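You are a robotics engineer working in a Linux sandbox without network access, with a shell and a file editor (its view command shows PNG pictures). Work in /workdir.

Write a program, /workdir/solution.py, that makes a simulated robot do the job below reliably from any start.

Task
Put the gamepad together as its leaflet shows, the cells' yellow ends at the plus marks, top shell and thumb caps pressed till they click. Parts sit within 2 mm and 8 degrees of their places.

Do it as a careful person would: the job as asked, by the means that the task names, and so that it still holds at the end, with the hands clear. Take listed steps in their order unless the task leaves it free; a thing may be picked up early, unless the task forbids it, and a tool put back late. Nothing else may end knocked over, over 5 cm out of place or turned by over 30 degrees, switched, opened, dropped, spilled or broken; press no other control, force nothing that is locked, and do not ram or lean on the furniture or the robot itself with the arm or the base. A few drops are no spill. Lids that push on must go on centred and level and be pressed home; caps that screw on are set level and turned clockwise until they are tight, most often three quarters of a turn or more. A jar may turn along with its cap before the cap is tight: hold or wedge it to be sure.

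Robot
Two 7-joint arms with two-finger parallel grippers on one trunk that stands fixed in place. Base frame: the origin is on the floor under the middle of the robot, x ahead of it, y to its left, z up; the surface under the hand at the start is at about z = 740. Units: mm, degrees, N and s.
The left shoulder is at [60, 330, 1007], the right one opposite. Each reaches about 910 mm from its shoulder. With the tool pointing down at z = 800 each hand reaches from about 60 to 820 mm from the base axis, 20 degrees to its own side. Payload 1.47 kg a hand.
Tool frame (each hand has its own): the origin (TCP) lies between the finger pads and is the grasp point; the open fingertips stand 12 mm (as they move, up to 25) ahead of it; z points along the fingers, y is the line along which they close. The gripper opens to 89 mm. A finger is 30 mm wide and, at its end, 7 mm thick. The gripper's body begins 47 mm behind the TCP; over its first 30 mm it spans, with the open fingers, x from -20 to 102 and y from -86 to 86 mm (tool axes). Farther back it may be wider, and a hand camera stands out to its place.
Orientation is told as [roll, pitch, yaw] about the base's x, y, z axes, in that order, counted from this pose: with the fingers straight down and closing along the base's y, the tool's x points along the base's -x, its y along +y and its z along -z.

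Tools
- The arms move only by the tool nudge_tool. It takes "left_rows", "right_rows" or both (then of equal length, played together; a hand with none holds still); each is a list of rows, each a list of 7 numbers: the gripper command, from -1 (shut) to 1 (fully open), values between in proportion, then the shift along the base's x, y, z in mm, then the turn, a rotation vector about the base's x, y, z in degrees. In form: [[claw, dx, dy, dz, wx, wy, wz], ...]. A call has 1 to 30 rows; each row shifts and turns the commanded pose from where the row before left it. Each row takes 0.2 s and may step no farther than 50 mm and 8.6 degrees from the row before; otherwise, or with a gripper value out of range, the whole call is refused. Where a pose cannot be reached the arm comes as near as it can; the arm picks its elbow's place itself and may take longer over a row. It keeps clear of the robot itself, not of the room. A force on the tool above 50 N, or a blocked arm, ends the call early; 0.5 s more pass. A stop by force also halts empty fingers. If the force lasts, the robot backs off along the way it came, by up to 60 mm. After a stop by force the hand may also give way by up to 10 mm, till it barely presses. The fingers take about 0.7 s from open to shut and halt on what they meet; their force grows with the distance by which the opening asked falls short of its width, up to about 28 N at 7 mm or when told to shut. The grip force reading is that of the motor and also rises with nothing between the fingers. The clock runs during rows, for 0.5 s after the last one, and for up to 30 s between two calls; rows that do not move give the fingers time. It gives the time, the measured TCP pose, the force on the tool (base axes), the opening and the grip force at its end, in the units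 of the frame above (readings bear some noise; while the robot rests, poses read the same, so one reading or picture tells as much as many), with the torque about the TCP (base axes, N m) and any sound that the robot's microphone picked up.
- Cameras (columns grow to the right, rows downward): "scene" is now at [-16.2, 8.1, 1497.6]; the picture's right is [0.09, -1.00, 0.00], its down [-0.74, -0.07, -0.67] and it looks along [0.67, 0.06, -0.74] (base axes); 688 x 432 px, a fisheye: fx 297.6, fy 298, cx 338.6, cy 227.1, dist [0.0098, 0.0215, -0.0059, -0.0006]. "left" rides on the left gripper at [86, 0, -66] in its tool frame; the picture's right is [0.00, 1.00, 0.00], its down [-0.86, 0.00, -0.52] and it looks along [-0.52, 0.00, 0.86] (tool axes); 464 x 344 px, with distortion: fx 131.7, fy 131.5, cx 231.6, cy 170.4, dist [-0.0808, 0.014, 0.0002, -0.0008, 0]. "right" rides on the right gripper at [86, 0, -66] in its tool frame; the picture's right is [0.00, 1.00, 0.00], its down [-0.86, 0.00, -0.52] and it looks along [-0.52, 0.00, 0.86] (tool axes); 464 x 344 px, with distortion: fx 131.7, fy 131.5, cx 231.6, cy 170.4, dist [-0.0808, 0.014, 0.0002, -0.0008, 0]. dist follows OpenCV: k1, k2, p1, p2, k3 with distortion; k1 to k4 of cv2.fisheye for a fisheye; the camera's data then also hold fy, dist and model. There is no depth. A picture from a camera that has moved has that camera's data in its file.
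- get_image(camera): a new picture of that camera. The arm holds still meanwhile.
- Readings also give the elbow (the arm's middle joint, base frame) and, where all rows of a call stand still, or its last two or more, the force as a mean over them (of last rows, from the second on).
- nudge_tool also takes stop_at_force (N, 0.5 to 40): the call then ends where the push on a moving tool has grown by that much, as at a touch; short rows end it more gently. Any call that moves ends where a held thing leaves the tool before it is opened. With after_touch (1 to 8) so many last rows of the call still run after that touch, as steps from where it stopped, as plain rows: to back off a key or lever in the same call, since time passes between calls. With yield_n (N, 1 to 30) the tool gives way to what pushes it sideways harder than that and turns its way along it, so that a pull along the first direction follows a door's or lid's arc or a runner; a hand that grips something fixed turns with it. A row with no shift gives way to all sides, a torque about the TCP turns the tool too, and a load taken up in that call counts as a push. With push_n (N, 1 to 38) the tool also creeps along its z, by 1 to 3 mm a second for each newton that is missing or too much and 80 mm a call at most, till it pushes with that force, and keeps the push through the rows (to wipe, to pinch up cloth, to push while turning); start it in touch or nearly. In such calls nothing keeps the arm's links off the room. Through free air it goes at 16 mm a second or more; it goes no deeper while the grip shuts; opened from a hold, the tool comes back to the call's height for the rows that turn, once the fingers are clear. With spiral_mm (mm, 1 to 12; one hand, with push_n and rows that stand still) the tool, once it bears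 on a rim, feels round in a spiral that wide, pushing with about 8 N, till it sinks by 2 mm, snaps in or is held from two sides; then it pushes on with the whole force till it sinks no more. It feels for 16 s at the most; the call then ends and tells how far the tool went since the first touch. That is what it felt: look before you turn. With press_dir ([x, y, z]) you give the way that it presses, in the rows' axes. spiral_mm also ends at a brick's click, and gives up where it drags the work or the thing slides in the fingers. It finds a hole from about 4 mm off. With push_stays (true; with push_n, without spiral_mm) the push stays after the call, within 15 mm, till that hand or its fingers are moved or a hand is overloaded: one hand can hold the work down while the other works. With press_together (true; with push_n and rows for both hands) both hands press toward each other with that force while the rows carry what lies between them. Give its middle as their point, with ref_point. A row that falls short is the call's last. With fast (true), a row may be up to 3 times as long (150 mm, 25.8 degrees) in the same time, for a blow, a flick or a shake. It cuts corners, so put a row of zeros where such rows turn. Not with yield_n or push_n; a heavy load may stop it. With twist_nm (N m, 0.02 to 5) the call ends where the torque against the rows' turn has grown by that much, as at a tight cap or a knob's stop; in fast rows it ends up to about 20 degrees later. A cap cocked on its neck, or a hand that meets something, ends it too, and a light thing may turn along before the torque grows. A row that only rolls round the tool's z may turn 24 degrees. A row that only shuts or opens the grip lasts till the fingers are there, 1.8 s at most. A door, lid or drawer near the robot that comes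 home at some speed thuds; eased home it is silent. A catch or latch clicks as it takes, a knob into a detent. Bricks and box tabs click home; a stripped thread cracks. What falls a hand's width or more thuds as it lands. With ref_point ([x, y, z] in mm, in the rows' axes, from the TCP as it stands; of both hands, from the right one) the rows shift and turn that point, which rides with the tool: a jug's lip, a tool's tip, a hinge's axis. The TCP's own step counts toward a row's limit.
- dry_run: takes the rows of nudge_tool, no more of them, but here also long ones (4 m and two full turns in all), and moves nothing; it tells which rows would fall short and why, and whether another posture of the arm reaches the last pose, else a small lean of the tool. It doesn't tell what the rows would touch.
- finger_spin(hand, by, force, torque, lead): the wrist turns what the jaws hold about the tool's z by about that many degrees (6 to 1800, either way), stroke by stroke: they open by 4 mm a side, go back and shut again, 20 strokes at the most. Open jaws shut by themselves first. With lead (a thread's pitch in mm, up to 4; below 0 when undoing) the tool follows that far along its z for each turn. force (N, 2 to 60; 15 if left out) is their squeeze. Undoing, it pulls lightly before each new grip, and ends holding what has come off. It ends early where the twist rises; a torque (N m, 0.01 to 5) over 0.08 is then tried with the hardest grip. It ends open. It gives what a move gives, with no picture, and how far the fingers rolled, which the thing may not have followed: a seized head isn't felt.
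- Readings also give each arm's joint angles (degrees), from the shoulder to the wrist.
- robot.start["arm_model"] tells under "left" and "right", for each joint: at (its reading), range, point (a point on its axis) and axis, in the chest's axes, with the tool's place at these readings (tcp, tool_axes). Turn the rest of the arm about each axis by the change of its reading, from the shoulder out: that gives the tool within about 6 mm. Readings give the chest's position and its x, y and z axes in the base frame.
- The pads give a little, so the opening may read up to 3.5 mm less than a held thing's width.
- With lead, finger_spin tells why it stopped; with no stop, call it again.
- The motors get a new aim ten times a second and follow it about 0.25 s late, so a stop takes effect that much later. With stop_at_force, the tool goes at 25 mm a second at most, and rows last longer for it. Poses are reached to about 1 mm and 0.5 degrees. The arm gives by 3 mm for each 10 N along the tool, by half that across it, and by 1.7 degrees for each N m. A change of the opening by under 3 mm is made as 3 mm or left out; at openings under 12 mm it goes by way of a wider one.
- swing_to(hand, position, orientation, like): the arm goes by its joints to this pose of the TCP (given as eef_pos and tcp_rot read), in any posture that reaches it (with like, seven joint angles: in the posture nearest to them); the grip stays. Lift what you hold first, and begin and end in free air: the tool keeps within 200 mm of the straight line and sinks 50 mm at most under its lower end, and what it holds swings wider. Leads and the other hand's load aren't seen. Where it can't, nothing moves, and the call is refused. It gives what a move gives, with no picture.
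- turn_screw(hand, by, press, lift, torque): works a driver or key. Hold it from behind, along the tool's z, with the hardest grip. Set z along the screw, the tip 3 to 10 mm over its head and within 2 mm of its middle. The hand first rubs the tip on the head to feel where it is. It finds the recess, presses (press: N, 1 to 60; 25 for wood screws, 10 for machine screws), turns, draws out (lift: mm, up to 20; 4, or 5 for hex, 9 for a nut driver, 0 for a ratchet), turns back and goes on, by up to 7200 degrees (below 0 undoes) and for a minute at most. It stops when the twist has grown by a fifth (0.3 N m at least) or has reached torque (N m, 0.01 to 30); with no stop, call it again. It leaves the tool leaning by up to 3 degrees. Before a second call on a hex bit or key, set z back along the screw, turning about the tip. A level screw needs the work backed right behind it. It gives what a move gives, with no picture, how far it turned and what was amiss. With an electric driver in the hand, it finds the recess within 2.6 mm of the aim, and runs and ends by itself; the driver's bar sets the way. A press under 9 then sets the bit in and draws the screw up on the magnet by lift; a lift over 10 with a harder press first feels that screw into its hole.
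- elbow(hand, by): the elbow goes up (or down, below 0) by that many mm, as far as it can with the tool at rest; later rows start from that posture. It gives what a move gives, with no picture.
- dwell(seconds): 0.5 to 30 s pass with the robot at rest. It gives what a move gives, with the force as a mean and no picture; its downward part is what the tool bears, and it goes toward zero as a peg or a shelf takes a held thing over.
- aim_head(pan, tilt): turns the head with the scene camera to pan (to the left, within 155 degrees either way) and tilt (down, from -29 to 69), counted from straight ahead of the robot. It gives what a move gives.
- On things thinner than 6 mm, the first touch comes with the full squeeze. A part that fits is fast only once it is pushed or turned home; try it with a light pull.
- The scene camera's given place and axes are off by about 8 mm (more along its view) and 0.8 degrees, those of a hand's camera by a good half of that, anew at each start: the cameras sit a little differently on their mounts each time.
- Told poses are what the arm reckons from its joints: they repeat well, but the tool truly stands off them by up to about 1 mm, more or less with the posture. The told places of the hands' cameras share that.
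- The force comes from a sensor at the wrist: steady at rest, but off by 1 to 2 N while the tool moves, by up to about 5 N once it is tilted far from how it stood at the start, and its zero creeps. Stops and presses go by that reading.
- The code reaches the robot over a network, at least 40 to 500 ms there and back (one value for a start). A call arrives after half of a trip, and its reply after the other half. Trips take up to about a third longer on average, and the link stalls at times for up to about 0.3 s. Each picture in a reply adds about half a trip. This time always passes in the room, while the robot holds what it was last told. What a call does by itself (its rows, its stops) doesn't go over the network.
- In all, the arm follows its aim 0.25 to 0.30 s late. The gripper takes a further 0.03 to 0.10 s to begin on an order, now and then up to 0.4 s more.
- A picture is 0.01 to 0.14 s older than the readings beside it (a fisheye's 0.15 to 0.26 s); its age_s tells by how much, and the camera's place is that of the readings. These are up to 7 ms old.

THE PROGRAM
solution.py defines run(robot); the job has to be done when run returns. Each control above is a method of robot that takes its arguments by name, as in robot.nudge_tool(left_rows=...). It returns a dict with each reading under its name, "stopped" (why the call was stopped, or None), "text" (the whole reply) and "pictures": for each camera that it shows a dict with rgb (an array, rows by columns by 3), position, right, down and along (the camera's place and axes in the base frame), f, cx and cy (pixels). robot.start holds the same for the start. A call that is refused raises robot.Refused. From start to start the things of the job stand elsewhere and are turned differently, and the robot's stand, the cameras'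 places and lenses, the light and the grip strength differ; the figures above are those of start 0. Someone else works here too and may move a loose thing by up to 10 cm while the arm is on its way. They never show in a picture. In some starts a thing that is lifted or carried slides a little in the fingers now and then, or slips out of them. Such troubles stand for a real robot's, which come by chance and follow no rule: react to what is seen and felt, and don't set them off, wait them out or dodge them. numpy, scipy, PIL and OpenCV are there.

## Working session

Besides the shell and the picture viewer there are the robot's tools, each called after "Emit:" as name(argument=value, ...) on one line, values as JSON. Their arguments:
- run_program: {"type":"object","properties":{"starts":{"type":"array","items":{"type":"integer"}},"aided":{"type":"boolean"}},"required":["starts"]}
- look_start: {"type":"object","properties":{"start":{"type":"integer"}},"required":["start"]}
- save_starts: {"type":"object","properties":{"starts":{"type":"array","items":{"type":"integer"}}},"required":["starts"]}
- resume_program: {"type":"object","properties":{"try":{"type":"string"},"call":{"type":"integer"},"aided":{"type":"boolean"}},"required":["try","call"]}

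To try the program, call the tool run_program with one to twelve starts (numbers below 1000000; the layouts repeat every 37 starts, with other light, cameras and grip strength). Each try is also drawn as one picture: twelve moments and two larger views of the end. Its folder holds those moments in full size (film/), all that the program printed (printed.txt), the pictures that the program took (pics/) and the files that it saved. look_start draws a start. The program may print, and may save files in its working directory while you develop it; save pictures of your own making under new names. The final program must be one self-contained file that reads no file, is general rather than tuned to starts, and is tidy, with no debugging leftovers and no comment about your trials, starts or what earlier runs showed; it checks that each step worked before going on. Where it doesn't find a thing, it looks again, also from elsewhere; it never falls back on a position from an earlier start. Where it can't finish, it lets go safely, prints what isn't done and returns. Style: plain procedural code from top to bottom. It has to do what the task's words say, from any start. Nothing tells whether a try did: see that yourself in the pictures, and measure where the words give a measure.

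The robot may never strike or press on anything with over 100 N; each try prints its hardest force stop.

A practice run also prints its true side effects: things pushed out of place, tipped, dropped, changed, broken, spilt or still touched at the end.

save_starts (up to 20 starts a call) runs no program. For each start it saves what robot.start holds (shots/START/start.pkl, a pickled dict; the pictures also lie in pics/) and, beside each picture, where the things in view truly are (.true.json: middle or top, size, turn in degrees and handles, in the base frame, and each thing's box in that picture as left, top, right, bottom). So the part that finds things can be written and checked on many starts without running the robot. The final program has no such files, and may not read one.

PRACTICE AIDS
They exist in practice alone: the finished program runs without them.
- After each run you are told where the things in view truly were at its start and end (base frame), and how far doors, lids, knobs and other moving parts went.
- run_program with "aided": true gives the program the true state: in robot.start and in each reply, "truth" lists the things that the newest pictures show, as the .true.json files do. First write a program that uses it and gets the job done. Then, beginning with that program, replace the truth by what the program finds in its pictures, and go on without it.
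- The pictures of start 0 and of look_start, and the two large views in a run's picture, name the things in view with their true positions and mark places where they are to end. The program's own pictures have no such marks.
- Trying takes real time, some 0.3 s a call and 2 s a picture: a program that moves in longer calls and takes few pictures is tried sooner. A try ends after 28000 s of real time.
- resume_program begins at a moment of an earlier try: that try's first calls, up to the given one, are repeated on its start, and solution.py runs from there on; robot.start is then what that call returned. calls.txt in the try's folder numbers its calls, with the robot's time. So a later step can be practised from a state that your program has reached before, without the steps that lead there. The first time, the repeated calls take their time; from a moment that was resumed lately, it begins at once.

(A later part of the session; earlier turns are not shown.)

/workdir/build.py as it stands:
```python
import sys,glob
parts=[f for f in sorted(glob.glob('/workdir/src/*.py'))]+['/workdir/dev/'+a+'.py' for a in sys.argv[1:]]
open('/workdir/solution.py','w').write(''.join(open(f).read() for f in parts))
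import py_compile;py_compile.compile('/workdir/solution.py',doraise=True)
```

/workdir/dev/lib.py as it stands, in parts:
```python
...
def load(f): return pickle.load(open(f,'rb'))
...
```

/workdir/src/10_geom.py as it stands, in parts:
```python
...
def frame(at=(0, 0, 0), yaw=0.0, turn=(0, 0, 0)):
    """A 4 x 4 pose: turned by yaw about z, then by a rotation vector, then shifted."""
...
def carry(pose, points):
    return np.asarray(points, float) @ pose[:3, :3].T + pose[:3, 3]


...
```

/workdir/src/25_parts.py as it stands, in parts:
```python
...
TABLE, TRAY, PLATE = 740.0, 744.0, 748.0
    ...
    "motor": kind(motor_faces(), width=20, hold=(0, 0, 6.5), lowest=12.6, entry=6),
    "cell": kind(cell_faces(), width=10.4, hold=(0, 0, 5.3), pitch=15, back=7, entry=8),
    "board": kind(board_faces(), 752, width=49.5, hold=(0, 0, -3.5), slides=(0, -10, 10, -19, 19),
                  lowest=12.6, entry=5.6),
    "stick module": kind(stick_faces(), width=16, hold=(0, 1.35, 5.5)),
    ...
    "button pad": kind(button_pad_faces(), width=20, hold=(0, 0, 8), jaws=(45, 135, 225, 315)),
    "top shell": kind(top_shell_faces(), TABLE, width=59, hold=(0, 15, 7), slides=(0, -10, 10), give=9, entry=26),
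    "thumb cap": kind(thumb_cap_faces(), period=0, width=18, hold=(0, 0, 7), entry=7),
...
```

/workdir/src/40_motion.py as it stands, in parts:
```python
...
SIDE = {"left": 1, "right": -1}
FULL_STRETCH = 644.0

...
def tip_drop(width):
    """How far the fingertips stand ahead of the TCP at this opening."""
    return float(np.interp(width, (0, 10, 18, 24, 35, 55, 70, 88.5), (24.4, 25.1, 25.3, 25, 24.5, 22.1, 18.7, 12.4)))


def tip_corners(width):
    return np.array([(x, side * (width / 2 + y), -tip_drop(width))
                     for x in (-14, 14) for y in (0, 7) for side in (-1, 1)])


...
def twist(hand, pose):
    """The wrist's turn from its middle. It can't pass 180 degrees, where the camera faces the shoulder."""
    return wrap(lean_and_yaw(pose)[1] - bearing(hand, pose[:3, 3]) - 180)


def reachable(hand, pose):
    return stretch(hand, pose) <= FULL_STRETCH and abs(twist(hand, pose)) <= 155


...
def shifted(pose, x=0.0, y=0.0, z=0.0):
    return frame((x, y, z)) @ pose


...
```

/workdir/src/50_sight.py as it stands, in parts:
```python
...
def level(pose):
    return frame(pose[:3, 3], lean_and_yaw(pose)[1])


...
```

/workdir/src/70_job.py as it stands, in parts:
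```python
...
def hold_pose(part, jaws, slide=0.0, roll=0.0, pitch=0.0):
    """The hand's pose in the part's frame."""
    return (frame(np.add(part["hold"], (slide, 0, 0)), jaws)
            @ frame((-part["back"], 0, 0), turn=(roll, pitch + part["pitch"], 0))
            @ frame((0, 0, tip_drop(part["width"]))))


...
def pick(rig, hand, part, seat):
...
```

```bash
cd /workdir && cat src/50_sight.py src/70_job.py && ls dev && cat dev/hooks.py dev/aided.py dev/lib.py dev/vf.py dev/t6.py
```

```text
# ---------------------------------------------------------------- looking with the hand cameras

def camera_pose(picture):
    pose = frame(picture["position"])
    pose[:3, :3] = Rotation.from_matrix(np.c_[picture["right"], picture["down"], picture["along"]]).as_matrix()
    return pose


def look(rig, hand):
    picture = order(rig, "get_image", camera=hand)["pictures"][hand]
    width = opening(rig, hand)
    fingers = [dict(mesh=FINGER, hand=hand, pose=frame(yaw=yaw) @ frame((0, width / 2, -tip_drop(width))))
               for yaw in (0, 180)]
    return dict(hand=hand, image=balanced(picture["rgb"]), tool=hand_pose(rig, hand),
                camera=rig.camera[hand], fingers=fingers)


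def viewpoint(rig, hand, point, yaw, height, back=0.0):
    """The hand's pose that puts its camera this high over the point and this far back from it."""
    pose = frame(point, yaw) @ frame((-back, 0, height) - rig.camera[hand]["mount"][:3, 3])
    return within_reach(hand, shifted(pose, z=max(skyline(rig) + 32 - pose[2, 3], 0)))


def skyline(rig):
    """The height of the tallest thing that the hands pass over."""
    return max([TRAY + 25] + [thing["pose"][2, 3] + thing["height"] for thing in rig.built.values()])


def travel(rig, hand, goal, hanging=26.0):
    """Go up, across and down, with whatever hangs under the TCP clear of the things."""
    safe = skyline(rig) + hanging + 6
    return move(rig, hand, rise(rig, hand, safe), shifted(goal, z=max(safe - goal[2, 3], 0)), goal)


def scenery(rig, subject):
    """The parts already in place that may show near the subject."""
    return [thing for thing in rig.built.values() if thing is not subject and (
        subject["hand"] or norm(thing["pose"][:3, 3] - subject["pose"][:3, 3]) < 130)]


def level(pose):
    return frame(pose[:3, 3], lean_and_yaw(pose)[1])


def follow(rig, views, host, held=()):
    """Measure anew where a part of the assembly is; the rest of it goes along."""
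    before = host["pose"] = level(host["pose"])
    agreement = fit(views, [(host, (1.5, 1.5, 0.1, 0.12, 0.12, 1))], [*scenery(rig, host), *held])
    change = level(shifted(host["pose"], z=before[2, 3] - host["pose"][2, 3])) @ inv(before)
    host["pose"] = before
    for thing in rig.built.values():
        thing["pose"] = change @ thing["pose"]
    return agreement


def calibrate(rig, hand):
    """Find where the camera truly sits, from views of the lower shell and a touch on its fixture."""
    lower, fixture = rig.built["lower shell"], rig.built["fixture"]
    views = []
    set_claw(rig, hand, 89)
    for yaw, back in ((-90, 15), (180, 70), (180, 5), (90, 75), (90, 15)):
        travel(rig, hand, viewpoint(rig, hand, lower["pose"][:3, 3], yaw * SIDE[hand], 135, back))
        views.append(look(rig, hand))
    loose = (20, 20, 0, 0.3, 0.3, 10)
    fit(views, [(lower, loose), (fixture, loose)], scales=(4, 2), mount=(6, 6, 8, 1, 1, 1))
    spot = frame(carry(fixture["pose"], (0, -42, tip_drop(0))), 90 * SIDE[hand])
    set_claw(rig, hand, 0)
    travel(rig, hand, shifted(spot, z=6))
    if move(rig, hand, shifted(spot, z=-10), step=1.2, stop_at_force=3):
        push(rig, hand, 3, 1.2)
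        error = hand_pose(rig, hand)[2, 3] - spot[2, 3]
        rig.zero[hand] += error
        rig.aim[hand] = hand_pose(rig, hand)
        for view in views:
            view["tool"] = shifted(view["tool"], z=-error)
    move(rig, hand, shifted(spot, z=45))
    loose = (2, 2, 0, 0.3, 0.3, 2)
    agreement = fit(views, [(lower, loose), (fixture, loose)], mount=(3, 3, 3, 1, 1, 1))
    for thing in (lower, fixture):
        thing["pose"] = level(thing["pose"])
    return agreement


# ---------------------------------------------------------------- taking and placing a part

def take_turn(rig, hand):
    """Let this hand work, with the other one out of its way."""
    if rig.working not in (hand, None):
        park(rig, rig.working)
    rig.working = hand


def park(rig, hand):
    move(rig, hand, rise(rig, hand, 880), frame((430, 340 * SIDE[hand], 900), 90 * SIDE[hand]))


def hold_pose(part, jaws, slide=0.0, roll=0.0, pitch=0.0):
    """The hand's pose in the part's frame."""
    return (frame(np.add(part["hold"], (slide, 0, 0)), jaws)
            @ frame((-part["back"], 0, 0), turn=(roll, pitch + part["pitch"], 0))
            @ frame((0, 0, tip_drop(part["width"]))))


def plan_grasp(hand, part, seat):
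    """The least leaning hold that the arm reaches, where the part lies and at its seat."""
    lying, tips = level(part["pose"]), tip_corners(part["width"])
    spins = range(0, 360, part["period"] or 360)
    turns = sorted(((spin, jaws) for spin in spins for jaws in part["jaws"]), key=lambda turn: sum(
        twist(hand, pose @ hold_pose(part, turn[1])) ** 2 for pose in (lying @ frame(yaw=turn[0]), seat)))
    leans = sorted(((slide, roll, pitch) for slide in part["slides"] for roll in range(-14, 15)
                    for pitch in range(-12, 13, 3)), key=lambda lean: np.abs(lean) @ (0.1, 1, 0.6))
    for lean in leans:
        for spin, jaws in turns[:2]:
            hold = hold_pose(part, jaws, *lean)
            heights = carry(hold, tips)[:, 2]
            higher = max(heights[::2].mean(), heights[1::2].mean()) - part["hold"][2]
            hold = shifted(hold, z=-max(higher - part["give"], 0))
            grasp = lying @ frame(yaw=spin) @ hold
            if (carry(grasp, tips)[:, 2].min() > TABLE + 1 and reachable(hand, shifted(grasp, z=20))
                    and reachable(hand, shifted(seat @ hold, z=20))):
                part["pose"] = part["pose"] @ frame(yaw=spin)
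                return hold
    return None


def pick(rig, hand, part, seat):
    hold = plan_grasp(hand, part, seat)
    if hold is None:
        return False
    spin = 10 * bool(part["period"])
    set_claw(rig, hand, part["width"] + 10)
    yaw = lean_and_yaw(part["pose"] @ hold)[1]
    travel(rig, hand, viewpoint(rig, hand, part["pose"][:3, 3], yaw, 125 + part["radius"] / 3, 20))
    views = [look(rig, hand)]
    fit(views, [(part, (6, 6, 0, 0, 0, spin))], scenery(rig, part))
    hold = plan_grasp(hand, part, seat)
    if hold is None:
        return False
    grasp = level(part["pose"]) @ hold
    clear = part["pose"][2, 3] + part["height"] + 5 - carry(grasp, tip_corners(part["width"]))[:, 2].min()
    travel(rig, hand, shifted(grasp, z=clear))
    views.append(look(rig, hand))
    fit(views, [(part, (2, 2, 0.7, 0, 0, spin))], scenery(rig, part), scales=(1,))
    grasp = level(part["pose"]) @ hold
    move(rig, hand, shifted(grasp, z=clear - 2), grasp, step=5, stop_at_force=5)
    grip(rig, hand, 0)
    now = hand_pose(rig, hand)
    part["pose"], part["hand"] = inv(now) @ part["pose"], hand
    part["pose"][1, 3] = inv(hold)[1, 3]
    part["pivot"] = inv(part["pose"]) @ frame((0, 0, 3 - tip_drop(part["width"])))
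    return not move(rig, hand, shifted(grasp, z=12), step=6)


def place(rig, hand, part, host, place):
    def goal():
        return host["pose"] @ place @ inv(part["pose"])

    hanging = -min(carry(part["pose"], part["mesh"]["points"])[:, 2].min(), -26)
    if travel(rig, hand, shifted(goal(), z=part["entry"] + 8), hanging):
        return False
    view = look(rig, hand)
    follow(rig, [view], host, [part])
    fit([view], [(part, (0.4, 0.3, 0.8, 1, 1.5, 2 * bool(part["period"])))], scenery(rig, part))
    target = goal()
    tips = carry(inv(host["pose"]) @ target, tip_corners(part["width"]))[:, 2].min()
    drop = max(part["lowest"] - tips, -1.2) if part["lowest"] else -1.2
    move(rig, hand, shifted(target, z=max(part["entry"], drop) + 2.5), step=4)
    move(rig, hand, shifted(target, z=drop), step=1.0 + part["entry"] / 20, stop_at_force=4)
    if part["kind"] == "thumb cap":
        push(rig, hand, 18, 1.6)
    part["pose"], part["hand"] = shifted(hand_pose(rig, hand) @ part["pose"], z=-max(drop, 0)), None
    part["pivot"] = frame((0, 0, part["height"] / 2))
    grip(rig, hand, opening(rig, hand) + 5)
    move(rig, hand, shifted(rig.aim[hand], z=28), step=14)
    views = [look(rig, hand)]
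    travel(rig, hand, viewpoint(rig, hand, part["pose"][:3, 3], lean_and_yaw(target)[1], 125 + part["radius"] / 3, 10))
    views.append(look(rig, hand))
    fit(views, [(part, (2, 2, 2, 3, 3, 3 * bool(part["period"])))], scenery(rig, part))
    return True
a.png
aided.py
b.png
ba.py
ba2.py
base.py
c.png
cam.py
crops.py
dv.py
exp1.py
hooks.py
lib.py
mL.npy
mR.npy
models_v.py
mos.py
sh2.py
shape.py
show.py
stats.py
stats2.py
t1.py
t2.log
t2.py
t3.log
t3.py
t4.py
t5.py
t6.py
vf.py


# ================= dev hooks
import pickle, time as _time
np.set_printoptions(precision=2, suppress=True, linewidth=200)
_N=[0];_T0=_time.time();_LOG=open('log.txt','w')
def note(*a): print(*a,file=_LOG,flush=True)
def P(pose): return f"[{pose[0,3]:.1f} {pose[1,3]:.1f} {pose[2,3]:.1f} | {lean_and_yaw(pose)[0][0]:.1f} {lean_and_yaw(pose)[0][1]:.1f} {lean_and_yaw(pose)[1]:.1f}]"
def _pv(v): return dict(hand=v['hand'],pic=v['n'],tool=v['tool'],mount=v['camera']['mount'].copy(),width=v['width'])
_fit=fit
def fit(views,loose,scenery=(),**k):
    b0=[b['pose'].copy() for b,_ in loose];t=_time.process_time()
    pk=lambda b:dict(kind=b.get('kind'),pose=b['pose'].copy(),hand=b['hand'],pivot=b['pivot'].copy())
    rec=dict(views=[_pv(v) for v in views],loose=[(pk(b),s) for b,s in loose],scenery=[pk(b) for b in scenery],k=k)
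    a=_fit(views,loose,scenery,**k);_N[0]+=1
    pickle.dump(rec,open(f'fit{_N[0]:03d}.pkl','wb'))
    note(f"   fit{_N[0]:03d} {a:.2f}",*[f"{b.get('kind')}{' held' if b['hand'] else ''} {P(b['pose'])} d{np.r_[(inv(p@b['pivot'])@b['pose']@b['pivot'])[:3,3],turn_of(inv(p@b['pivot'])@b['pose']@b['pivot'])].round(1).tolist()}" for (b,_),p in zip(loose,b0)])
    return a
_look=look
def look(rig,hand):
    v=_look(rig,hand);v['n']=_CALLS[0];v['width']=opening(rig,hand);v['truth']=_LAST.get('truth')
    pickle.dump(dict(pic=_LAST['pic'],truth=v['truth'],view=_pv(v)),open(f'pic{_CALLS[0]:03d}.pkl','wb'));return v
_order=order;_LAST={};_CALLS=[0]
def order(rig,control,**k):
    r=_order(rig,control,**k);_CALLS[0]+=1
    if control=='get_image':
        _LAST['pic']=r['pictures'][k['camera']];_LAST['truth']=r.get('truth');return r
    h='left' if 'left_rows' in k or k.get('hand')=='left' else 'right'
    opt={a:b for a,b in k.items() if 'rows' not in a};heard=[l for l in r.get('text','').split('\n') if l.startswith('heard')]
    rows=k.get(h+'_rows',[])
    if (opt and control=='nudge_tool') or r.get('stopped') or heard or (len(rows)==1 and not any(rows[0][1:])):
        note(f"  c{_CALLS[0]} {P(hand_pose(rig,h))} F{r[h+'_wrist_force']} w{opening(rig,h)}",opt or '',*heard,(r.get('stopped') or '').replace('the force on the tool changed by as much as was asked; the commanded pose now lies on the row\'s line, as far along as the tool got','touch')[:200])
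    return r
from types import SimpleNamespace
NAMES={'speaker':'speaker','motor':'rumble motor','cell':'battery cell','board':'gamepad board','stick module':'plug-in stick module','direction pad':'direction pad','menu strip':'menu key strip','button pad':'button pad','top shell':'top shell','thumb cap':'red thumb cap','lower shell':'lower shell'}
def tpose(t): return frame((*t['centre'][:2],t['foot_top_z'][0]),t['yaw'])
def run(robot):
    rig=SimpleNamespace(robot=robot,reading=robot.start,claw={'left':1.,'right':1.},camera={},built={},aim={},zero={'left':0.,'right':0.},working=None)
    for h in SIDE:
        rig.aim[h]=hand_pose(rig,h)
        p=robot.start['pictures'][h];rig.camera[h]=new_camera(p,inv(hand_pose(rig,h))@camera_pose(p))
    truth=[]
    for h in SIDE: swing(rig,h,frame((430,340*SIDE[h],920),90*SIDE[h]))
    def see(v):
        for t in v['truth']:
            if not any(t['name']==u['name'] and t['centre']==u['centre'] for u in truth): truth.append(t)
    def take(kind):
        c=sorted([t for t in truth if t['name']==NAMES[kind]],key=lambda t:-t['centre'][1]);truth.remove(c[0]);return tpose(c[0])
    for h in('right','left'):
        take_turn(rig,h)
        for y in(190,60,-70):
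            travel(rig,h,viewpoint(rig,h,(630,y*SIDE[h],TABLE),90*SIDE[h],215));see(look(rig,h))
        if h=='right':
            rig.built['lower shell']=new_thing('lower shell',take('lower shell'))
            rig.built['fixture']=new_thing('fixture',rig.built['lower shell']['pose'].copy())
        m0=rig.camera[h]['mount'].copy();note('CAL',h,calibrate(rig,h),P(inv(m0)@rig.camera[h]['mount']),rig.zero)
    for i,(name,kd,host,pl) in enumerate(STEPS):
        part=new_thing(kd,take(kd));seat=rig.built[host]['pose']@frame(pl)
        hand='left' if i<6 else 'right'
        if kd=='top shell' and part['pose'][1,3]>0: hand='left'
        take_turn(rig,hand)
        note('STEP',name,hand,'call',_CALLS[0],'t',rig.reading['time_s'],'real',round(_time.time()-_T0))
        if not pick(rig,hand,part,seat) or not place(rig,hand,part,rig.built[host],frame(pl)):
            note('FAILED');set_claw(rig,hand,60);move(rig,hand,rise(rig,hand,840));look(rig,hand)
            if kd in('board','top shell'): break
            continue
        rig.built[name]=part
        note('   RESULT',P(inv(rig.built[host]['pose']@frame(pl))@part['pose']),[(t['centre'],t['yaw'],t['tilt'],t['foot_top_z']) for t in _LAST['truth'] if t['name']==NAMES[kd] and norm(t['centre'][:2]-part['pose'][:2,3])<15])
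        if kd=='top shell':
            spot=frame(carry(part['pose'],(0,16,22+tip_drop(0))),90*SIDE[hand]);set_claw(rig,hand,0)
            travel(rig,hand,shifted(spot,z=5));move(rig,hand,shifted(spot,z=-8),step=1.5,stop_at_force=4)
            push(rig,hand,20,1.6) or push(rig,hand,35,2.4)
            move(rig,hand,shifted(spot,z=30));part['pose']=rig.built[host]['pose']@frame(pl)
    park(rig,rig.working)
import sys,glob,os,pickle,time
for _f in sorted(glob.glob('/workdir/src/*.py')): exec(compile(open(_f).read(),_f,'exec'))
np.set_printoptions(precision=2, suppress=True, linewidth=200)
def load(f): return pickle.load(open(f,'rb'))
def P(pose): return f"[{pose[0,3]:.2f} {pose[1,3]:.2f} {pose[2,3]:.2f} | {lean_and_yaw(pose)[0][0]:.2f} {lean_and_yaw(pose)[0][1]:.2f} {lean_and_yaw(pose)[1]:.2f}]"
_C={}
def mkview(v,cams=None,run=None):
    if isinstance(v['pic'],int):
        d=load(f"{run}/pic{v['pic']:03d}.pkl");v=dict(v,pic=d['pic'],truth=d['truth'],n=v['pic'])
    h=v['hand'];w=v['width']
    if h not in _C: _C[h]=new_camera(v['pic'],v['mount'])
    cam=dict(_C[h],mount=v['mount'].copy()) if cams is None else cams.setdefault(h,dict(_C[h],mount=v['mount'].copy()))
    return dict(hand=h,image=balanced(v['pic']['rgb']),tool=v['tool'],camera=cam,fingers=fingers_at(h,w),width=w,pic=v['pic'],truth=v.get('truth'),n=v.get('n'))
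def fingers_at(h,w): return [dict(mesh=FINGER,hand=h,pose=frame(yaw=y)@frame((0,w/2,-tip_drop(w)))) for y in(0,180)]
def mkthing(b): return dict(new_thing(b['kind'],b['pose'].copy()),hand=b['hand'],pivot=b['pivot'])
def loadfit(f):
    r=load(f);cams={}
    return [mkview(v,cams,os.path.dirname(f)) for v in r['views']],[(mkthing(b),s) for b,s in r['loose']],[mkthing(b) for b in r['scenery'] if b['kind']],r['k']
def overlay(view,bodies,n=1):
    box=window(view,bodies[:n],1)
    if box is None: return []
    col,near,own=draw(view,bodies+view['fingers'],box)
    im=cv2.resize(view['image'][box[1]:box[3],box[0]:box[2]],None,fx=3,fy=3,interpolation=cv2.INTER_CUBIC)
    g=lambda x:(255*np.clip(x/1.25,0,1)**.65).astype('u1')[...,::-1].copy()
    e=np.zeros(own.shape,bool);e[:,1:]|=np.abs(col[:,1:,1]-col[:,:-1,1])>.03;e[1:]|=np.abs(col[1:,:,1]-col[:-1,:,1])>.03
    a=g(im);b=a.copy();b[e]=(b[e]*.4+np.array([255,0,255])*.6)
    return [a[::-1,::-1],b[::-1,::-1]]
def tile(ims,nc,w,h):
    T=[]
    for im in ims:
        s=min(w/im.shape[1],h/im.shape[0]);im=cv2.resize(im,None,fx=s,fy=s,interpolation=cv2.INTER_AREA if s<1 else cv2.INTER_CUBIC)
        t=np.zeros((h,w,3),'u1');t[:im.shape[0],:im.shape[1]]=im[:h,:w];T.append(t)
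    while len(T)%nc:T.append(T[0]*0)
    return np.vstack([np.hstack(T[i:i+nc]) for i in range(0,len(T),nc)])
# usage: vf.py run ncols size fit numbers...   (re-runs the fits and shows picture + overlay)
from lib import *
run=glob.glob(f'/workdir/runs/{sys.argv[1]}*')[0];nc=int(sys.argv[2]);sz=int(sys.argv[3]);ims=[]
for n in sys.argv[4:]:
    V,L,S,k=loadfit(f'{run}/fit{int(n):03d}.pkl')
    a=fit(V,L,S,**k);print(n,np.round(a,2),[(b['kind'],P(b['pose'])) for b,_ in L])
    for v in V[-2:]:
        o=overlay(v,[b for b,_ in L]+S,len(L))
        if o:
            o[0]=cv2.putText(o[0].copy(),n,(2,12),0,.45,(0,0,255),1);ims+=o
cv2.imwrite('/workdir/dev/a.png',tile(ims,nc,sz,sz))
from lib import *
import json
for s in range(37):
    th={}
    for f in glob.glob(f'../shots/{s}/pics/*.true.json'):
        for t in json.load(open(f))['things']: th.setdefault(t['name'],t)
    o=f'{s}'
    ls=th.get('lower shell',{'centre':[630,-20]})['centre']
    for n,k,pl in(('gamepad board','board',(0,15.6,14.7)),('top shell','top shell',(0,0,11.8))):
        t=th[n];p=new_thing(k,frame((*t['centre'][:2],t['foot_top_z'][0]),t['yaw']));t0=time.time()
        hand='left' if k=='board' or t['centre'][1]>0 else 'right'
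        h=plan_grasp(hand,p,frame((*ls[:2],748),-90)@frame(pl))
        if h is None or tilt_of(h)>0.1: o+=f" {k} {hand} {P(h) if h is not None else None} {time.time()-t0:.1f}s"
    if len(o)>3: print(o)
```

```bash
cd /workdir; export OMP_NUM_THREADS=1 OPENBLAS_NUM_THREADS=1; cd dev && python3 t6.py; python3 - <<'E'
import json,glob,numpy as np
for s in range(37):
    th={}
    for f in glob.glob(f'../shots/{s}/pics/*.true.json'):
        for t in json.load(open(f))['things']: th.setdefault(t['name'],t)
    o=f'{s:2d}'
    for n in('lower shell','gamepad board','top shell'):
        t=th.get(n)
        if t:
            c=np.array(t['centre']);o+=f" | {n[:5]} {c[0]:.0f} {c[1]:.0f} yaw {t['yaw']:.0f} dL {np.hypot(c[0]-60,c[1]-330):.0f} dR {np.hypot(c[0]-60,c[1]+330):.0f}"
    print(o)
E
```

```text
1 board left [-1.19 0.00 19.23 | 0.00 -3.00 0.00] 0.0s top shell right [2.22 15.00 28.08 | 0.00 6.00 180.00] 0.0s
3 board left [-0.00 -1.19 19.23 | 3.00 -0.00 180.00] 0.0s top shell right [1.11 14.26 28.15 | 2.00 3.00 180.00] 0.0s
4 board left [-10.00 -3.56 16.56 | 9.00 -0.00 180.00] 0.1s top shell right None 0.2s
5 board left [-1.19 -2.77 17.62 | 7.00 -3.00 180.00] 0.1s
6 board left [-0.00 -2.77 17.65 | 7.00 -0.00 180.00] 0.1s
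7 board left None 0.3s top shell right None 0.2s
9 board left [-0.00 -1.19 19.23 | 3.00 -0.00 180.00] 0.0s top shell right None 0.2s
11 top shell left [-12.22 14.63 28.07 | 1.00 -6.00 180.00] 0.0s
13 board left [-0.00 -1.19 19.23 | 3.00 -0.00 180.00] 0.0s top shell right [-2.22 15.00 28.08 | -0.00 -6.00 180.00] 0.0s
14 board left [-0.00 -0.79 19.25 | 2.00 -0.00 180.00] 0.0s top shell left [-14.41 15.00 27.73 | 0.00 -12.00 0.00] 0.1s
15 top shell left [-0.00 11.68 27.93 | 9.00 -0.00 180.00] 0.1s
16 board left [-19.00 -1.19 19.23 | 3.00 -0.00 180.00] 0.0s
18 top shell right [1.11 15.00 28.16 | 0.00 3.00 0.00] 0.0s
21 board left None 0.3s top shell right None 0.2s
22 board left [-0.00 -0.40 19.26 | 1.00 -0.00 180.00] 0.0s top shell right None 0.2s
24 board left [-0.00 -0.79 19.25 | 2.00 -0.00 180.00] 0.0s top shell right None 0.2s
25 board left None 0.3s top shell right None 0.2s
26 top shell left [-1.11 15.00 28.16 | 0.00 -3.00 0.00] 0.0s
28 board left [-0.00 -1.19 19.23 | 3.00 -0.00 180.00] 0.0s top shell right [1.11 14.63 28.16 | 1.00 3.00 180.00] 0.0s
31 top shell left [-0.00 13.15 28.11 | 5.00 -0.00 180.00] 0.0s
33 top shell right [1.11 15.00 28.16 | 0.00 3.00 180.00] 0.0s
34 top shell left [2.22 15.00 28.08 | 0.00 6.00 0.00] 0.0s
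35 top shell right [-0.00 14.63 28.19 | 1.00 -0.00 180.00] 0.0s
36 top shell left [-2.22 14.63 28.07 | 1.00 -6.00 180.00] 0.0s
 0 | lower 530 -70 yaw -90 dL 617 dR 537 | gamep 720 118 yaw -95 dL 693 dR 798 | top s 689 -76 yaw -110 dL 749 dR 678
 1 | gamep 755 121 yaw -78 dL 726 dR 829 | top s 735 -66 yaw -109 dL 783 dR 725
 2 | lower 530 -20 yaw -90 dL 586 dR 563 | gamep 712 176 yaw -90 dL 670 dR 825 | top s 673 -9 yaw -102 dL 700 dR 692
 3 | gamep 779 187 yaw -98 dL 733 dR 886 | top s 709 -21 yaw -86 dL 738 dR 719
 4 | gamep 808 189 yaw -80 dL 761 dR 910 | top s 768 -18 yaw -87 dL 789 dR 774
 5 | gamep 765 62 yaw -90 dL 754 dR 807 | top s 719 -140 yaw 76 dL 809 dR 686
 6 | lower 580 -70 yaw -90 dL 656 dR 581 | gamep 785 138 yaw -91 dL 750 dR 863 | top s 736 -95 yaw 31 dL 798 dR 716
 7 | gamep 812 105 yaw -81 dL 785 dR 869 | top s 787 -67 yaw -100 dL 828 dR 773
 8 | lower 530 -70 yaw -90 dL 617 dR 537 | gamep 714 109 yaw -87 dL 690 dR 788 | top s 676 -66 yaw -86 dL 732 dR 670
 9 | gamep 766 145 yaw -90 dL 730 dR 851 | top s 755 -30 yaw -90 dL 783 dR 757
10 | lower 530 30 yaw -90 dL 558 dR 592 | gamep 712 260 yaw -101 dL 656 dR 879 | top s 673 12 yaw 102 dL 691 dR 702
11 | gamep 734 232 yaw -103 dL 681 dR 878 | top s 712 1 yaw -82 dL 730 dR 731
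12 | gamep 708 208 yaw -66 dL 659 dR 842 | top s 681 8 yaw 163 dL 700 dR 707
13 | lower 580 -20 yaw -90 dL 627 dR 605 | gamep 771 153 yaw -113 dL 733 dR 860 | top s 737 -31 yaw 12 dL 767 dR 740
14 | lower 580 30 yaw -90 dL 600 dR 632 | gamep 772 189 yaw -85 dL 726 dR 881 | top s 744 13 yaw -65 dL 754 dR 765
15 | lower 580 30 yaw -90 dL 600 dR 632 | gamep 766 195 yaw -90 dL 719 dR 880 | top s 733 14 yaw -94 dL 743 dR 756
16 | lower 580 -70 yaw -90 dL 656 dR 581 | gamep 776 141 yaw -74 dL 741 dR 857 | top s 726 -63 yaw 157 dL 773 dR 718
17 | lower 530 80 yaw -90 dL 532 dR 624 | gamep 707 245 yaw -82 dL 653 dR 866 | top s 698 82 yaw -89 dL 685 dR 759
18 | lower 580 -20 yaw -90 dL 627 dR 605 | gamep 749 214 yaw -87 dL 699 dR 878 | top s 729 -31 yaw -169 dL 760 dR 733
19 | lower 580 80 yaw -90 dL 577 dR 662 | gamep 758 297 yaw -84 dL 699 dR 938 | top s 702 105 yaw -89 dL 680 dR 775
20 | lower 530 -20 yaw -90 dL 586 dR 563 | gamep 709 171 yaw -92 dL 668 dR 820 | top s 693 5 yaw 98 dL 712 dR 716
21 | gamep 816 181 yaw -82 dL 771 dR 913 | top s 775 -11 yaw -89 dL 792 dR 783
22 | gamep 760 152 yaw -88 dL 722 dR 850 | top s 765 -36 yaw -83 dL 794 dR 764
23 | lower 530 30 yaw -90 dL 558 dR 592 | gamep 724 254 yaw -79 dL 668 dR 884 | top s 710 51 yaw 88 dL 707 dR 753
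24 | gamep 758 129 yaw -90 dL 726 dR 835 | top s 755 -30 yaw -90 dL 783 dR 757
25 | gamep 783 55 yaw -99 dL 774 dR 819 | top s 781 -111 yaw -91 dL 845 dR 754
26 | gamep 696 219 yaw -82 dL 646 dR 840 | top s 697 13 yaw -88 dL 712 dR 723
27 | lower 530 -70 yaw -90 dL 617 dR 537 | gamep 709 159 yaw -80 dL 671 dR 813 | top s 690 -74 yaw 131 dL 748 dR 680
28 | lower 580 -70 yaw -90 dL 656 dR 581 | gamep 758 109 yaw -94 dL 732 dR 825 | top s 729 -67 yaw -106 dL 778 dR 719
29 | lower 530 -70 yaw -90 dL 617 dR 537 | gamep 716 144 yaw -91 dL 682 dR 809 | top s 687 -60 yaw 0 dL 738 dR 683
30 | gamep 723 232 yaw -93 dL 670 dR 869 | top s 686 54 yaw -157 dL 684 dR 734
31 | gamep 753 237 yaw -79 dL 699 dR 895 | top s 720 25 yaw -115 dL 727 dR 749
32 | gamep 703 170 yaw -101 dL 663 dR 815 | top s 706 -82 yaw -90 dL 766 dR 692
33 | lower 580 -20 yaw -90 dL 627 dR 605 | gamep 753 168 yaw -60 dL 712 dR 853 | top s 739 -43 yaw 173 dL 775 dR 737
34 | gamep 749 187 yaw -99 dL 704 dR 861 | top s 740 37 yaw 171 dL 740 dR 773
35 | gamep 745 130 yaw -111 dL 714 dR 825 | top s 716 -66 yaw -99 dL 766 dR 707
36 | gamep 727 244 yaw -83 dL 673 dR 880 | top s 721 13 yaw -61 dL 733 dR 745
```

```bash
cd /workdir && export OMP_NUM_THREADS=1 OPENBLAS_NUM_THREADS=1 && python3 - <<'E'
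import re
s=open('src/70_job.py').read()
a=s.index('def hold_pose');b=s.index('def pick(')
s=s[:a]+'''def hold_pose(part, jaws, slide=0.0, roll=0.0, pitch=0.0):
    """The hand's pose in the part's frame. A leaning hand has one fingertip higher than the other."""
    tips = tip_corners(part["width"])
    hold = (frame(np.add(part["hold"], (slide, 0, 0)), jaws)
            @ frame((-part["back"], 0, 0), turn=(roll, pitch + part["pitch"], 0))
            @ frame((0, 0, tip_drop(part["width"]))))
    lower, higher = np.sort(carry(hold, tips)[:, 2].reshape(-1, 2).min(0))
    return shifted(hold, z=part["hold"][2] - higher + min(higher - lower, part["give"]))


def plan_grasp(hand, part, seat):
    """The least leaning hold that the arm reaches, where the part lies and at its seat."""
    lying, tips = level(part["pose"]), tip_corners(part["width"])
    spins = range(0, 360, part["period"] or 360)
    turns = sorted(((spin, jaws) for spin in spins for jaws in part["jaws"]), key=lambda turn: sum(
        twist(hand, pose @ hold_pose(part, turn[1])) ** 2 for pose in (lying @ frame(yaw=turn[0]), seat)))
    leans = sorted(((slide, roll, pitch) for slide in part["slides"] for roll in range(-14, 15)
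                    for pitch in range(-24, 25, 4)), key=lambda lean: np.abs(lean) @ (0.1, 1, 0.3))
    for lean in leans:
        for spin, jaws in turns[:2]:
            hold = hold_pose(part, jaws, *lean)
            grasp = lying @ frame(yaw=spin) @ hold
            if (carry(grasp, tips)[:, 2].min() > TABLE + 1 and reachable(hand, grasp)
                    and reachable(hand, shifted(seat @ hold, z=20))):
                part["pose"] = part["pose"] @ frame(yaw=spin)
                return hold
    return None


'''+s[b:]
open('src/70_job.py','w').write(s)
s=open('src/25_parts.py').read()
s=s.replace('width=10.4, hold=(0, 0, 5.3)','width=10.4, hold=(0, 0, 1.7)').replace('give=9, entry=26','give=10, entry=26').replace("slides=(0, -10, 10, -19, 19),\n                  lowest","slides=(0, -10, 10, -19, 19),\n                  give=3, lowest")
open('src/25_parts.py','w').write(s)
s=open('src/40_motion.py').read().replace('FULL_STRETCH = 644.0','FULL_STRETCH = 646.0');open('src/40_motion.py','w').write(s)
s=open('dev/t6.py').read().replace("ls=th.get('lower shell',{'centre':[630,-20]})['centre']","c=th['top shell']['centre'];ls=th.get('lower shell',{'centre':[min(630,round((c[0]-180)/50)*50+30),round((c[1]+20)/50)*50-20]})['centre']").replace("{time.time()-t0:.1f}s\"","low {carry(h,tip_corners(p['width']))[:,2].min() if h is not None else 0:.1f} {time.time()-t0:.1f}s\"")
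open('dev/t6.py','w').write(s)
E
cd dev; python3 t6.py
```

```text
1 board left [-0.00 -0.40 19.81 | 1.00 -0.00 180.00] low -3.5 0.0s top shell right [1.48 14.63 29.75 | 1.00 4.00 180.00] low 7.0 0.0s
3 board left [-0.00 -1.19 20.89 | 3.00 -0.00 180.00] low -3.5 0.0s top shell right [1.48 14.63 29.75 | 1.00 4.00 180.00] low 7.0 0.0s
4 board left [-4.73 -1.97 22.44 | 5.00 -12.00 180.00] low -5.4 0.1s top shell right [2.92 10.25 32.76 | 13.00 8.00 180.00] low 2.2 0.3s
5 board left [-1.58 -2.38 20.47 | 6.00 -4.00 180.00] low -6.4 0.1s
6 board left [-0.00 -2.77 19.07 | 7.00 -0.00 180.00] low -7.4 0.1s
7 board left [-7.76 -2.72 22.54 | 7.00 -20.00 180.00] low -7.2 0.3s top shell right [8.61 13.21 35.06 | 5.00 24.00 180.00] low 7.0 0.2s
9 board left [-0.00 -0.79 20.35 | 2.00 -0.00 180.00] low -3.5 0.0s top shell right [4.40 12.44 34.89 | 7.00 12.00 180.00] low 7.0 0.1s
11 top shell left [-2.95 14.63 30.57 | 1.00 -8.00 180.00] low 7.0 0.0s
13 board left [-0.00 -1.19 20.89 | 3.00 -0.00 180.00] low -3.5 0.0s top shell right [-11.48 15.00 29.12 | -0.00 -4.00 180.00] low 7.0 0.0s
14 board left [-0.00 -0.40 19.81 | 1.00 -0.00 180.00] low -3.5 0.0s top shell left [-4.41 14.63 31.27 | 1.00 -12.00 180.00] low 7.0 0.0s
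15 top shell left [-5.84 13.91 33.09 | 3.00 -16.00 180.00] low 7.0 0.1s
16 board left [-3.17 -0.40 21.54 | 1.00 -8.00 180.00] low -3.5 0.0s
21 board left [-1.58 -3.95 18.54 | 10.00 -4.00 180.00] low -10.3 0.2s top shell right [7.20 11.04 35.78 | 11.00 20.00 180.00] low 4.7 0.3s
22 board left [-0.00 -0.40 19.81 | 1.00 -0.00 180.00] low -3.5 0.0s top shell right [1.47 10.60 32.52 | 12.00 4.00 180.00] low 3.3 0.2s
24 board left [-0.00 -0.40 19.81 | 1.00 -0.00 180.00] low -3.5 0.0s top shell right [4.40 12.44 34.89 | 7.00 12.00 180.00] low 7.0 0.1s
25 board left [-20.58 -3.95 18.54 | 10.00 -4.00 180.00] low -10.3 0.3s top shell right [-0.00 10.96 32.18 | 11.00 -0.00 180.00] low 4.4 0.1s
26 top shell left [-0.00 14.63 28.83 | 1.00 -0.00 180.00] low 7.0 0.0s
28 board left [-0.00 -1.19 20.89 | 3.00 -0.00 180.00] low -3.5 0.0s top shell right [1.48 15.00 29.12 | 0.00 4.00 180.00] low 7.0 0.0s
31 top shell left [-0.00 13.15 31.29 | 5.00 -0.00 180.00] low 7.0 0.0s
34 top shell left [11.48 15.00 29.12 | 0.00 4.00 0.00] low 7.0 0.0s
36 top shell left [-11.48 15.00 29.12 | 0.00 -4.00 0.00] low 7.0 0.0s
```

```bash
cd /workdir && sed -i 's/set_claw(rig, hand, part\["width"\] + 10)/set_claw(rig, hand, part["width"] + 10 + 6 * (part["kind"] == "top shell"))/' src/70_job.py && python3 build.py hooks aided
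```

```text
(no output)
```

Emit:
run_program(starts=[2,7,21,10], aided=true)

```text
start 2: the program ran to its end; ended at 460 s after 276 calls; force stops 0; side effects: none; picture: runs/011_start2/film.png
truly, at the start (base frame, mm): rumble motor middle [618.0, 226.0, 754.0], turned -78.0 degrees; battery cell middle [556.0, 187.0, 749.0], turned -78.0 degrees; rumble motor middle [628.0, 176.0, 754.0], turned -78.0 degrees; battery cell middle [517.0, 178.0, 749.0], turned -78.0 degrees; speaker middle [590.0, 194.0, 749.0], turned -78.0 degrees; gamepad board middle [712.0, 176.0, 755.0], turned -90.0 degrees; plug-in stick module middle [645.0, -174.0, 756.0], turned -85.0 degrees; plug-in stick module middle [649.0, -228.0, 756.0], turned -85.0 degrees; direction pad middle [523.0, -184.0, 754.0], turned -85.0 degrees; button pad middle [527.0, -238.0, 755.0], turned -85.0 degrees; menu key strip middle [585.0, -206.0, 754.0], turned -85.0 degrees; top shell middle [673.0, -9.0, 751.0], turned -102.0 degrees; red thumb cap middle [709.0, -170.0, 751.0], turned -85.0 degrees; red thumb cap middle [713.0, -222.0, 751.0], turned -85.0 degrees; inner parts tray middle [568.0, 189.0, 744.0], turned -78.0 degrees; lower shell middle [530.0, -20.0, 758.0], turned -90.0 degrees
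truly, at the end (base frame, mm): rumble motor middle [505.0, 39.0, 761.0], turned -92.0 degrees; rumble motor middle [504.0, -77.0, 761.0], turned -90.0 degrees; gamepad board middle [547.0, -19.0, 766.0], turned -90.0 degrees; top shell middle [531.0, -19.0, 773.0], turned -89.0 degrees; green plug middle [491.0, -325.0, 746.0], turned -180.0 degrees; yellow plug middle [534.0, -325.0, 746.0], turned -180.0 degrees; red plug middle [577.0, -325.0, 746.0], turned -180.0 degrees; blue plug middle [620.0, -325.0, 746.0], turned -180.0 degrees; inner parts tray middle [568.0, 189.0, 744.0], turned -78.0 degrees; keys tray middle [619.0, -203.0, 744.0], turned -85.0 degrees; stick jig middle [738.0, -432.0, 785.0], turned -90.0 degrees; board rest middle [711.0, 177.0, 746.0], turned -90.0 degrees; lower shell middle [531.0, -19.0, 758.0], turned -90.0 degrees; drift logger middle [738.0, -598.0, 773.0], turned -90.0 degrees

start 7: the program ran to its end; ended at 414 s after 276 calls; force stops 0; side effects: none; picture: runs/011_start7/film.png
truly, at the start (base frame, mm): rumble motor middle [720.0, 169.0, 754.0], turned -92.0 degrees; battery cell middle [651.0, 145.0, 749.0], turned -92.0 degrees; rumble motor middle [719.0, 117.0, 754.0], turned -92.0 degrees; battery cell middle [611.0, 146.0, 749.0], turned -92.0 degrees; speaker middle [685.0, 144.0, 749.0], turned -92.0 degrees; gamepad board middle [812.0, 105.0, 755.0], turned -81.0 degrees; plug-in stick module middle [710.0, -241.0, 756.0], turned -95.0 degrees; plug-in stick module middle [705.0, -295.0, 756.0], turned -95.0 degrees; direction pad middle [588.0, -230.0, 754.0], turned -95.0 degrees; button pad middle [583.0, -283.0, 755.0], turned -95.0 degrees; menu key strip middle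 [645.0, -262.0, 754.0], turned -95.0 degrees; top shell middle [787.0, -67.0, 751.0], turned -100.0 degrees; red thumb cap middle [773.0, -248.0, 751.0], turned -95.0 degrees; red thumb cap middle [768.0, -299.0, 751.0], turned -95.0 degrees; green plug middle [591.0, -375.0, 746.0], turned 180.0 degrees; yellow plug middle [634.0, -375.0, 746.0], turned 180.0 degrees
truly, at the end (base frame, mm): rumble motor middle [604.0, -12.0, 761.0], turned -94.0 degrees; rumble motor middle [603.0, -127.0, 761.0], turned -93.0 degrees; gamepad board middle [646.0, -69.0, 766.0], turned -90.0 degrees; top shell middle [630.0, -69.0, 771.0], turned -91.0 degrees; green plug middle [591.0, -375.0, 746.0], turned 180.0 degrees; yellow plug middle [634.0, -375.0, 746.0], turned 180.0 degrees; red plug middle [677.0, -375.0, 746.0], turned 180.0 degrees; keys tray middle [679.0, -265.0, 744.0], turned -95.0 degrees; blue plug middle [720.0, -375.0, 746.0], turned 180.0 degrees; inner parts tray middle [663.0, 145.0, 744.0], turned -92.0 degrees; lower shell middle [630.0, -69.0, 758.0], turned -90.0 degrees

start 21: the program ran to its end; ended at 384 s after 269 calls; force stops 0; side effects: none; picture: runs/011_start21/film.png
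truly, at the start (base frame, mm): rumble motor middle [723.0, 236.0, 754.0], turned -93.0 degrees; battery cell middle [654.0, 214.0, 749.0], turned -93.0 degrees; rumble motor middle [720.0, 184.0, 754.0], turned -93.0 degrees; battery cell middle [614.0, 217.0, 749.0], turned -93.0 degrees; speaker middle [687.0, 212.0, 749.0], turned -93.0 degrees; gamepad board middle [816.0, 181.0, 755.0], turned -82.0 degrees; plug-in stick module middle [708.0, -143.0, 756.0], turned -93.0 degrees; plug-in stick module middle [705.0, -197.0, 756.0], turned -93.0 degrees; direction pad middle [586.0, -137.0, 754.0], turned -93.0 degrees; button pad middle [583.0, -191.0, 755.0], turned -93.0 degrees; menu key strip middle [645.0, -167.0, 754.0], turned -93.0 degrees; top shell middle [775.0, -11.0, 751.0], turned -89.0 degrees; red thumb cap middle [772.0, -147.0, 751.0], turned -93.0 degrees; red thumb cap middle [769.0, -199.0, 751.0], turned -93.0 degrees; green plug middle [591.0, -275.0, 746.0], turned -180.0 degrees; yellow plug middle [634.0, -275.0, 746.0], turned -180.0 degrees
truly, at the end (base frame, mm): rumble motor middle [604.0, 88.0, 761.0], turned -92.0 degrees; rumble motor middle [605.0, -27.0, 761.0], turned -89.0 degrees; gamepad board middle [647.0, 30.0, 766.0], turned -90.0 degrees; top shell middle [631.0, 30.0, 771.0], turned -90.0 degrees; green plug middle [591.0, -275.0, 746.0], turned -180.0 degrees; yellow plug middle [634.0, -275.0, 746.0], turned -180.0 degrees; red plug middle [677.0, -275.0, 746.0], turned -180.0 degrees; inner parts tray middle [666.0, 213.0, 744.0], turned -93.0 degrees; blue plug middle [720.0, -275.0, 746.0], turned -180.0 degrees; keys tray middle [679.0, -168.0, 744.0], turned -93.0 degrees; lower shell middle [631.0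, 31.0, 758.0], turned -90.0 degrees; stick jig middle [838.0, -382.0, 785.0], turned -90.0 degrees; board rest middle [815.0, 182.0, 746.0], turned -82.0 degrees

start 10: the program ran to its end; ended at 424 s after 278 calls; force stops 0; side effects: none; picture: runs/011_start10/film.png
truly, at the start (base frame, mm): rumble motor middle [617.0, 225.0, 754.0], turned -104.0 degrees; battery cell middle [545.0, 216.0, 749.0], turned -104.0 degrees; rumble motor middle [605.0, 174.0, 754.0], turned -104.0 degrees; battery cell middle [506.0, 226.0, 749.0], turned -104.0 degrees; speaker middle [578.0, 208.0, 749.0], turned -104.0 degrees; gamepad board middle [712.0, 260.0, 755.0], turned -101.0 degrees; plug-in stick module middle [650.0, -131.0, 756.0], turned -92.0 degrees; plug-in stick module middle [648.0, -185.0, 756.0], turned -92.0 degrees; direction pad middle [528.0, -126.0, 754.0], turned -92.0 degrees; button pad middle [526.0, -180.0, 755.0], turned -92.0 degrees; menu key strip middle [587.0, -155.0, 754.0], turned -92.0 degrees; top shell middle [673.0, 12.0, 751.0], turned 102.0 degrees; red thumb cap middle [714.0, -134.0, 751.0], turned -92.0 degrees; red thumb cap middle [712.0, -186.0, 751.0], turned -92.0 degrees; inner parts tray middle [557.0, 213.0, 744.0], turned -104.0 degrees; lower shell middle [530.0, 30.0, 758.0], turned -90.0 degrees
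truly, at the end (base frame, mm): gamepad board middle [547.0, 30.0, 766.0], turned -90.0 degrees; plug-in stick module middle [536.0, 50.0, 776.0], turned -90.0 degrees; plug-in stick module middle [536.0, 12.0, 776.0], turned -90.0 degrees; direction pad middle [555.0, 79.0, 775.0], turned 0.0 degrees; button pad middle [555.0, -19.0, 775.0], turned -89.0 degrees; menu key strip middle [563.0, 30.0, 774.0], turned -89.0 degrees; top shell middle [531.0, 30.0, 772.0], turned -90.0 degrees; red thumb cap middle [536.0, 51.0, 789.0], turned -77.0 degrees; red thumb cap middle [536.0, 20.0, 790.0], turned -137.0 degrees; green plug middle [491.0, -275.0, 746.0], turned -180.0 degrees; yellow plug middle [534.0, -275.0, 746.0], turned -180.0 degrees; red plug middle [577.0, -275.0, 746.0], turned -180.0 degrees; inner parts tray middle [557.0, 213.0, 744.0], turned -104.0 degrees; blue plug middle [620.0, -275.0, 746.0], turned -180.0 degrees; keys tray middle [621.0, -157.0, 744.0], turned -92.0 degrees; board rest middle [712.0, 260.0, 746.0], turned -101.0 degrees
```

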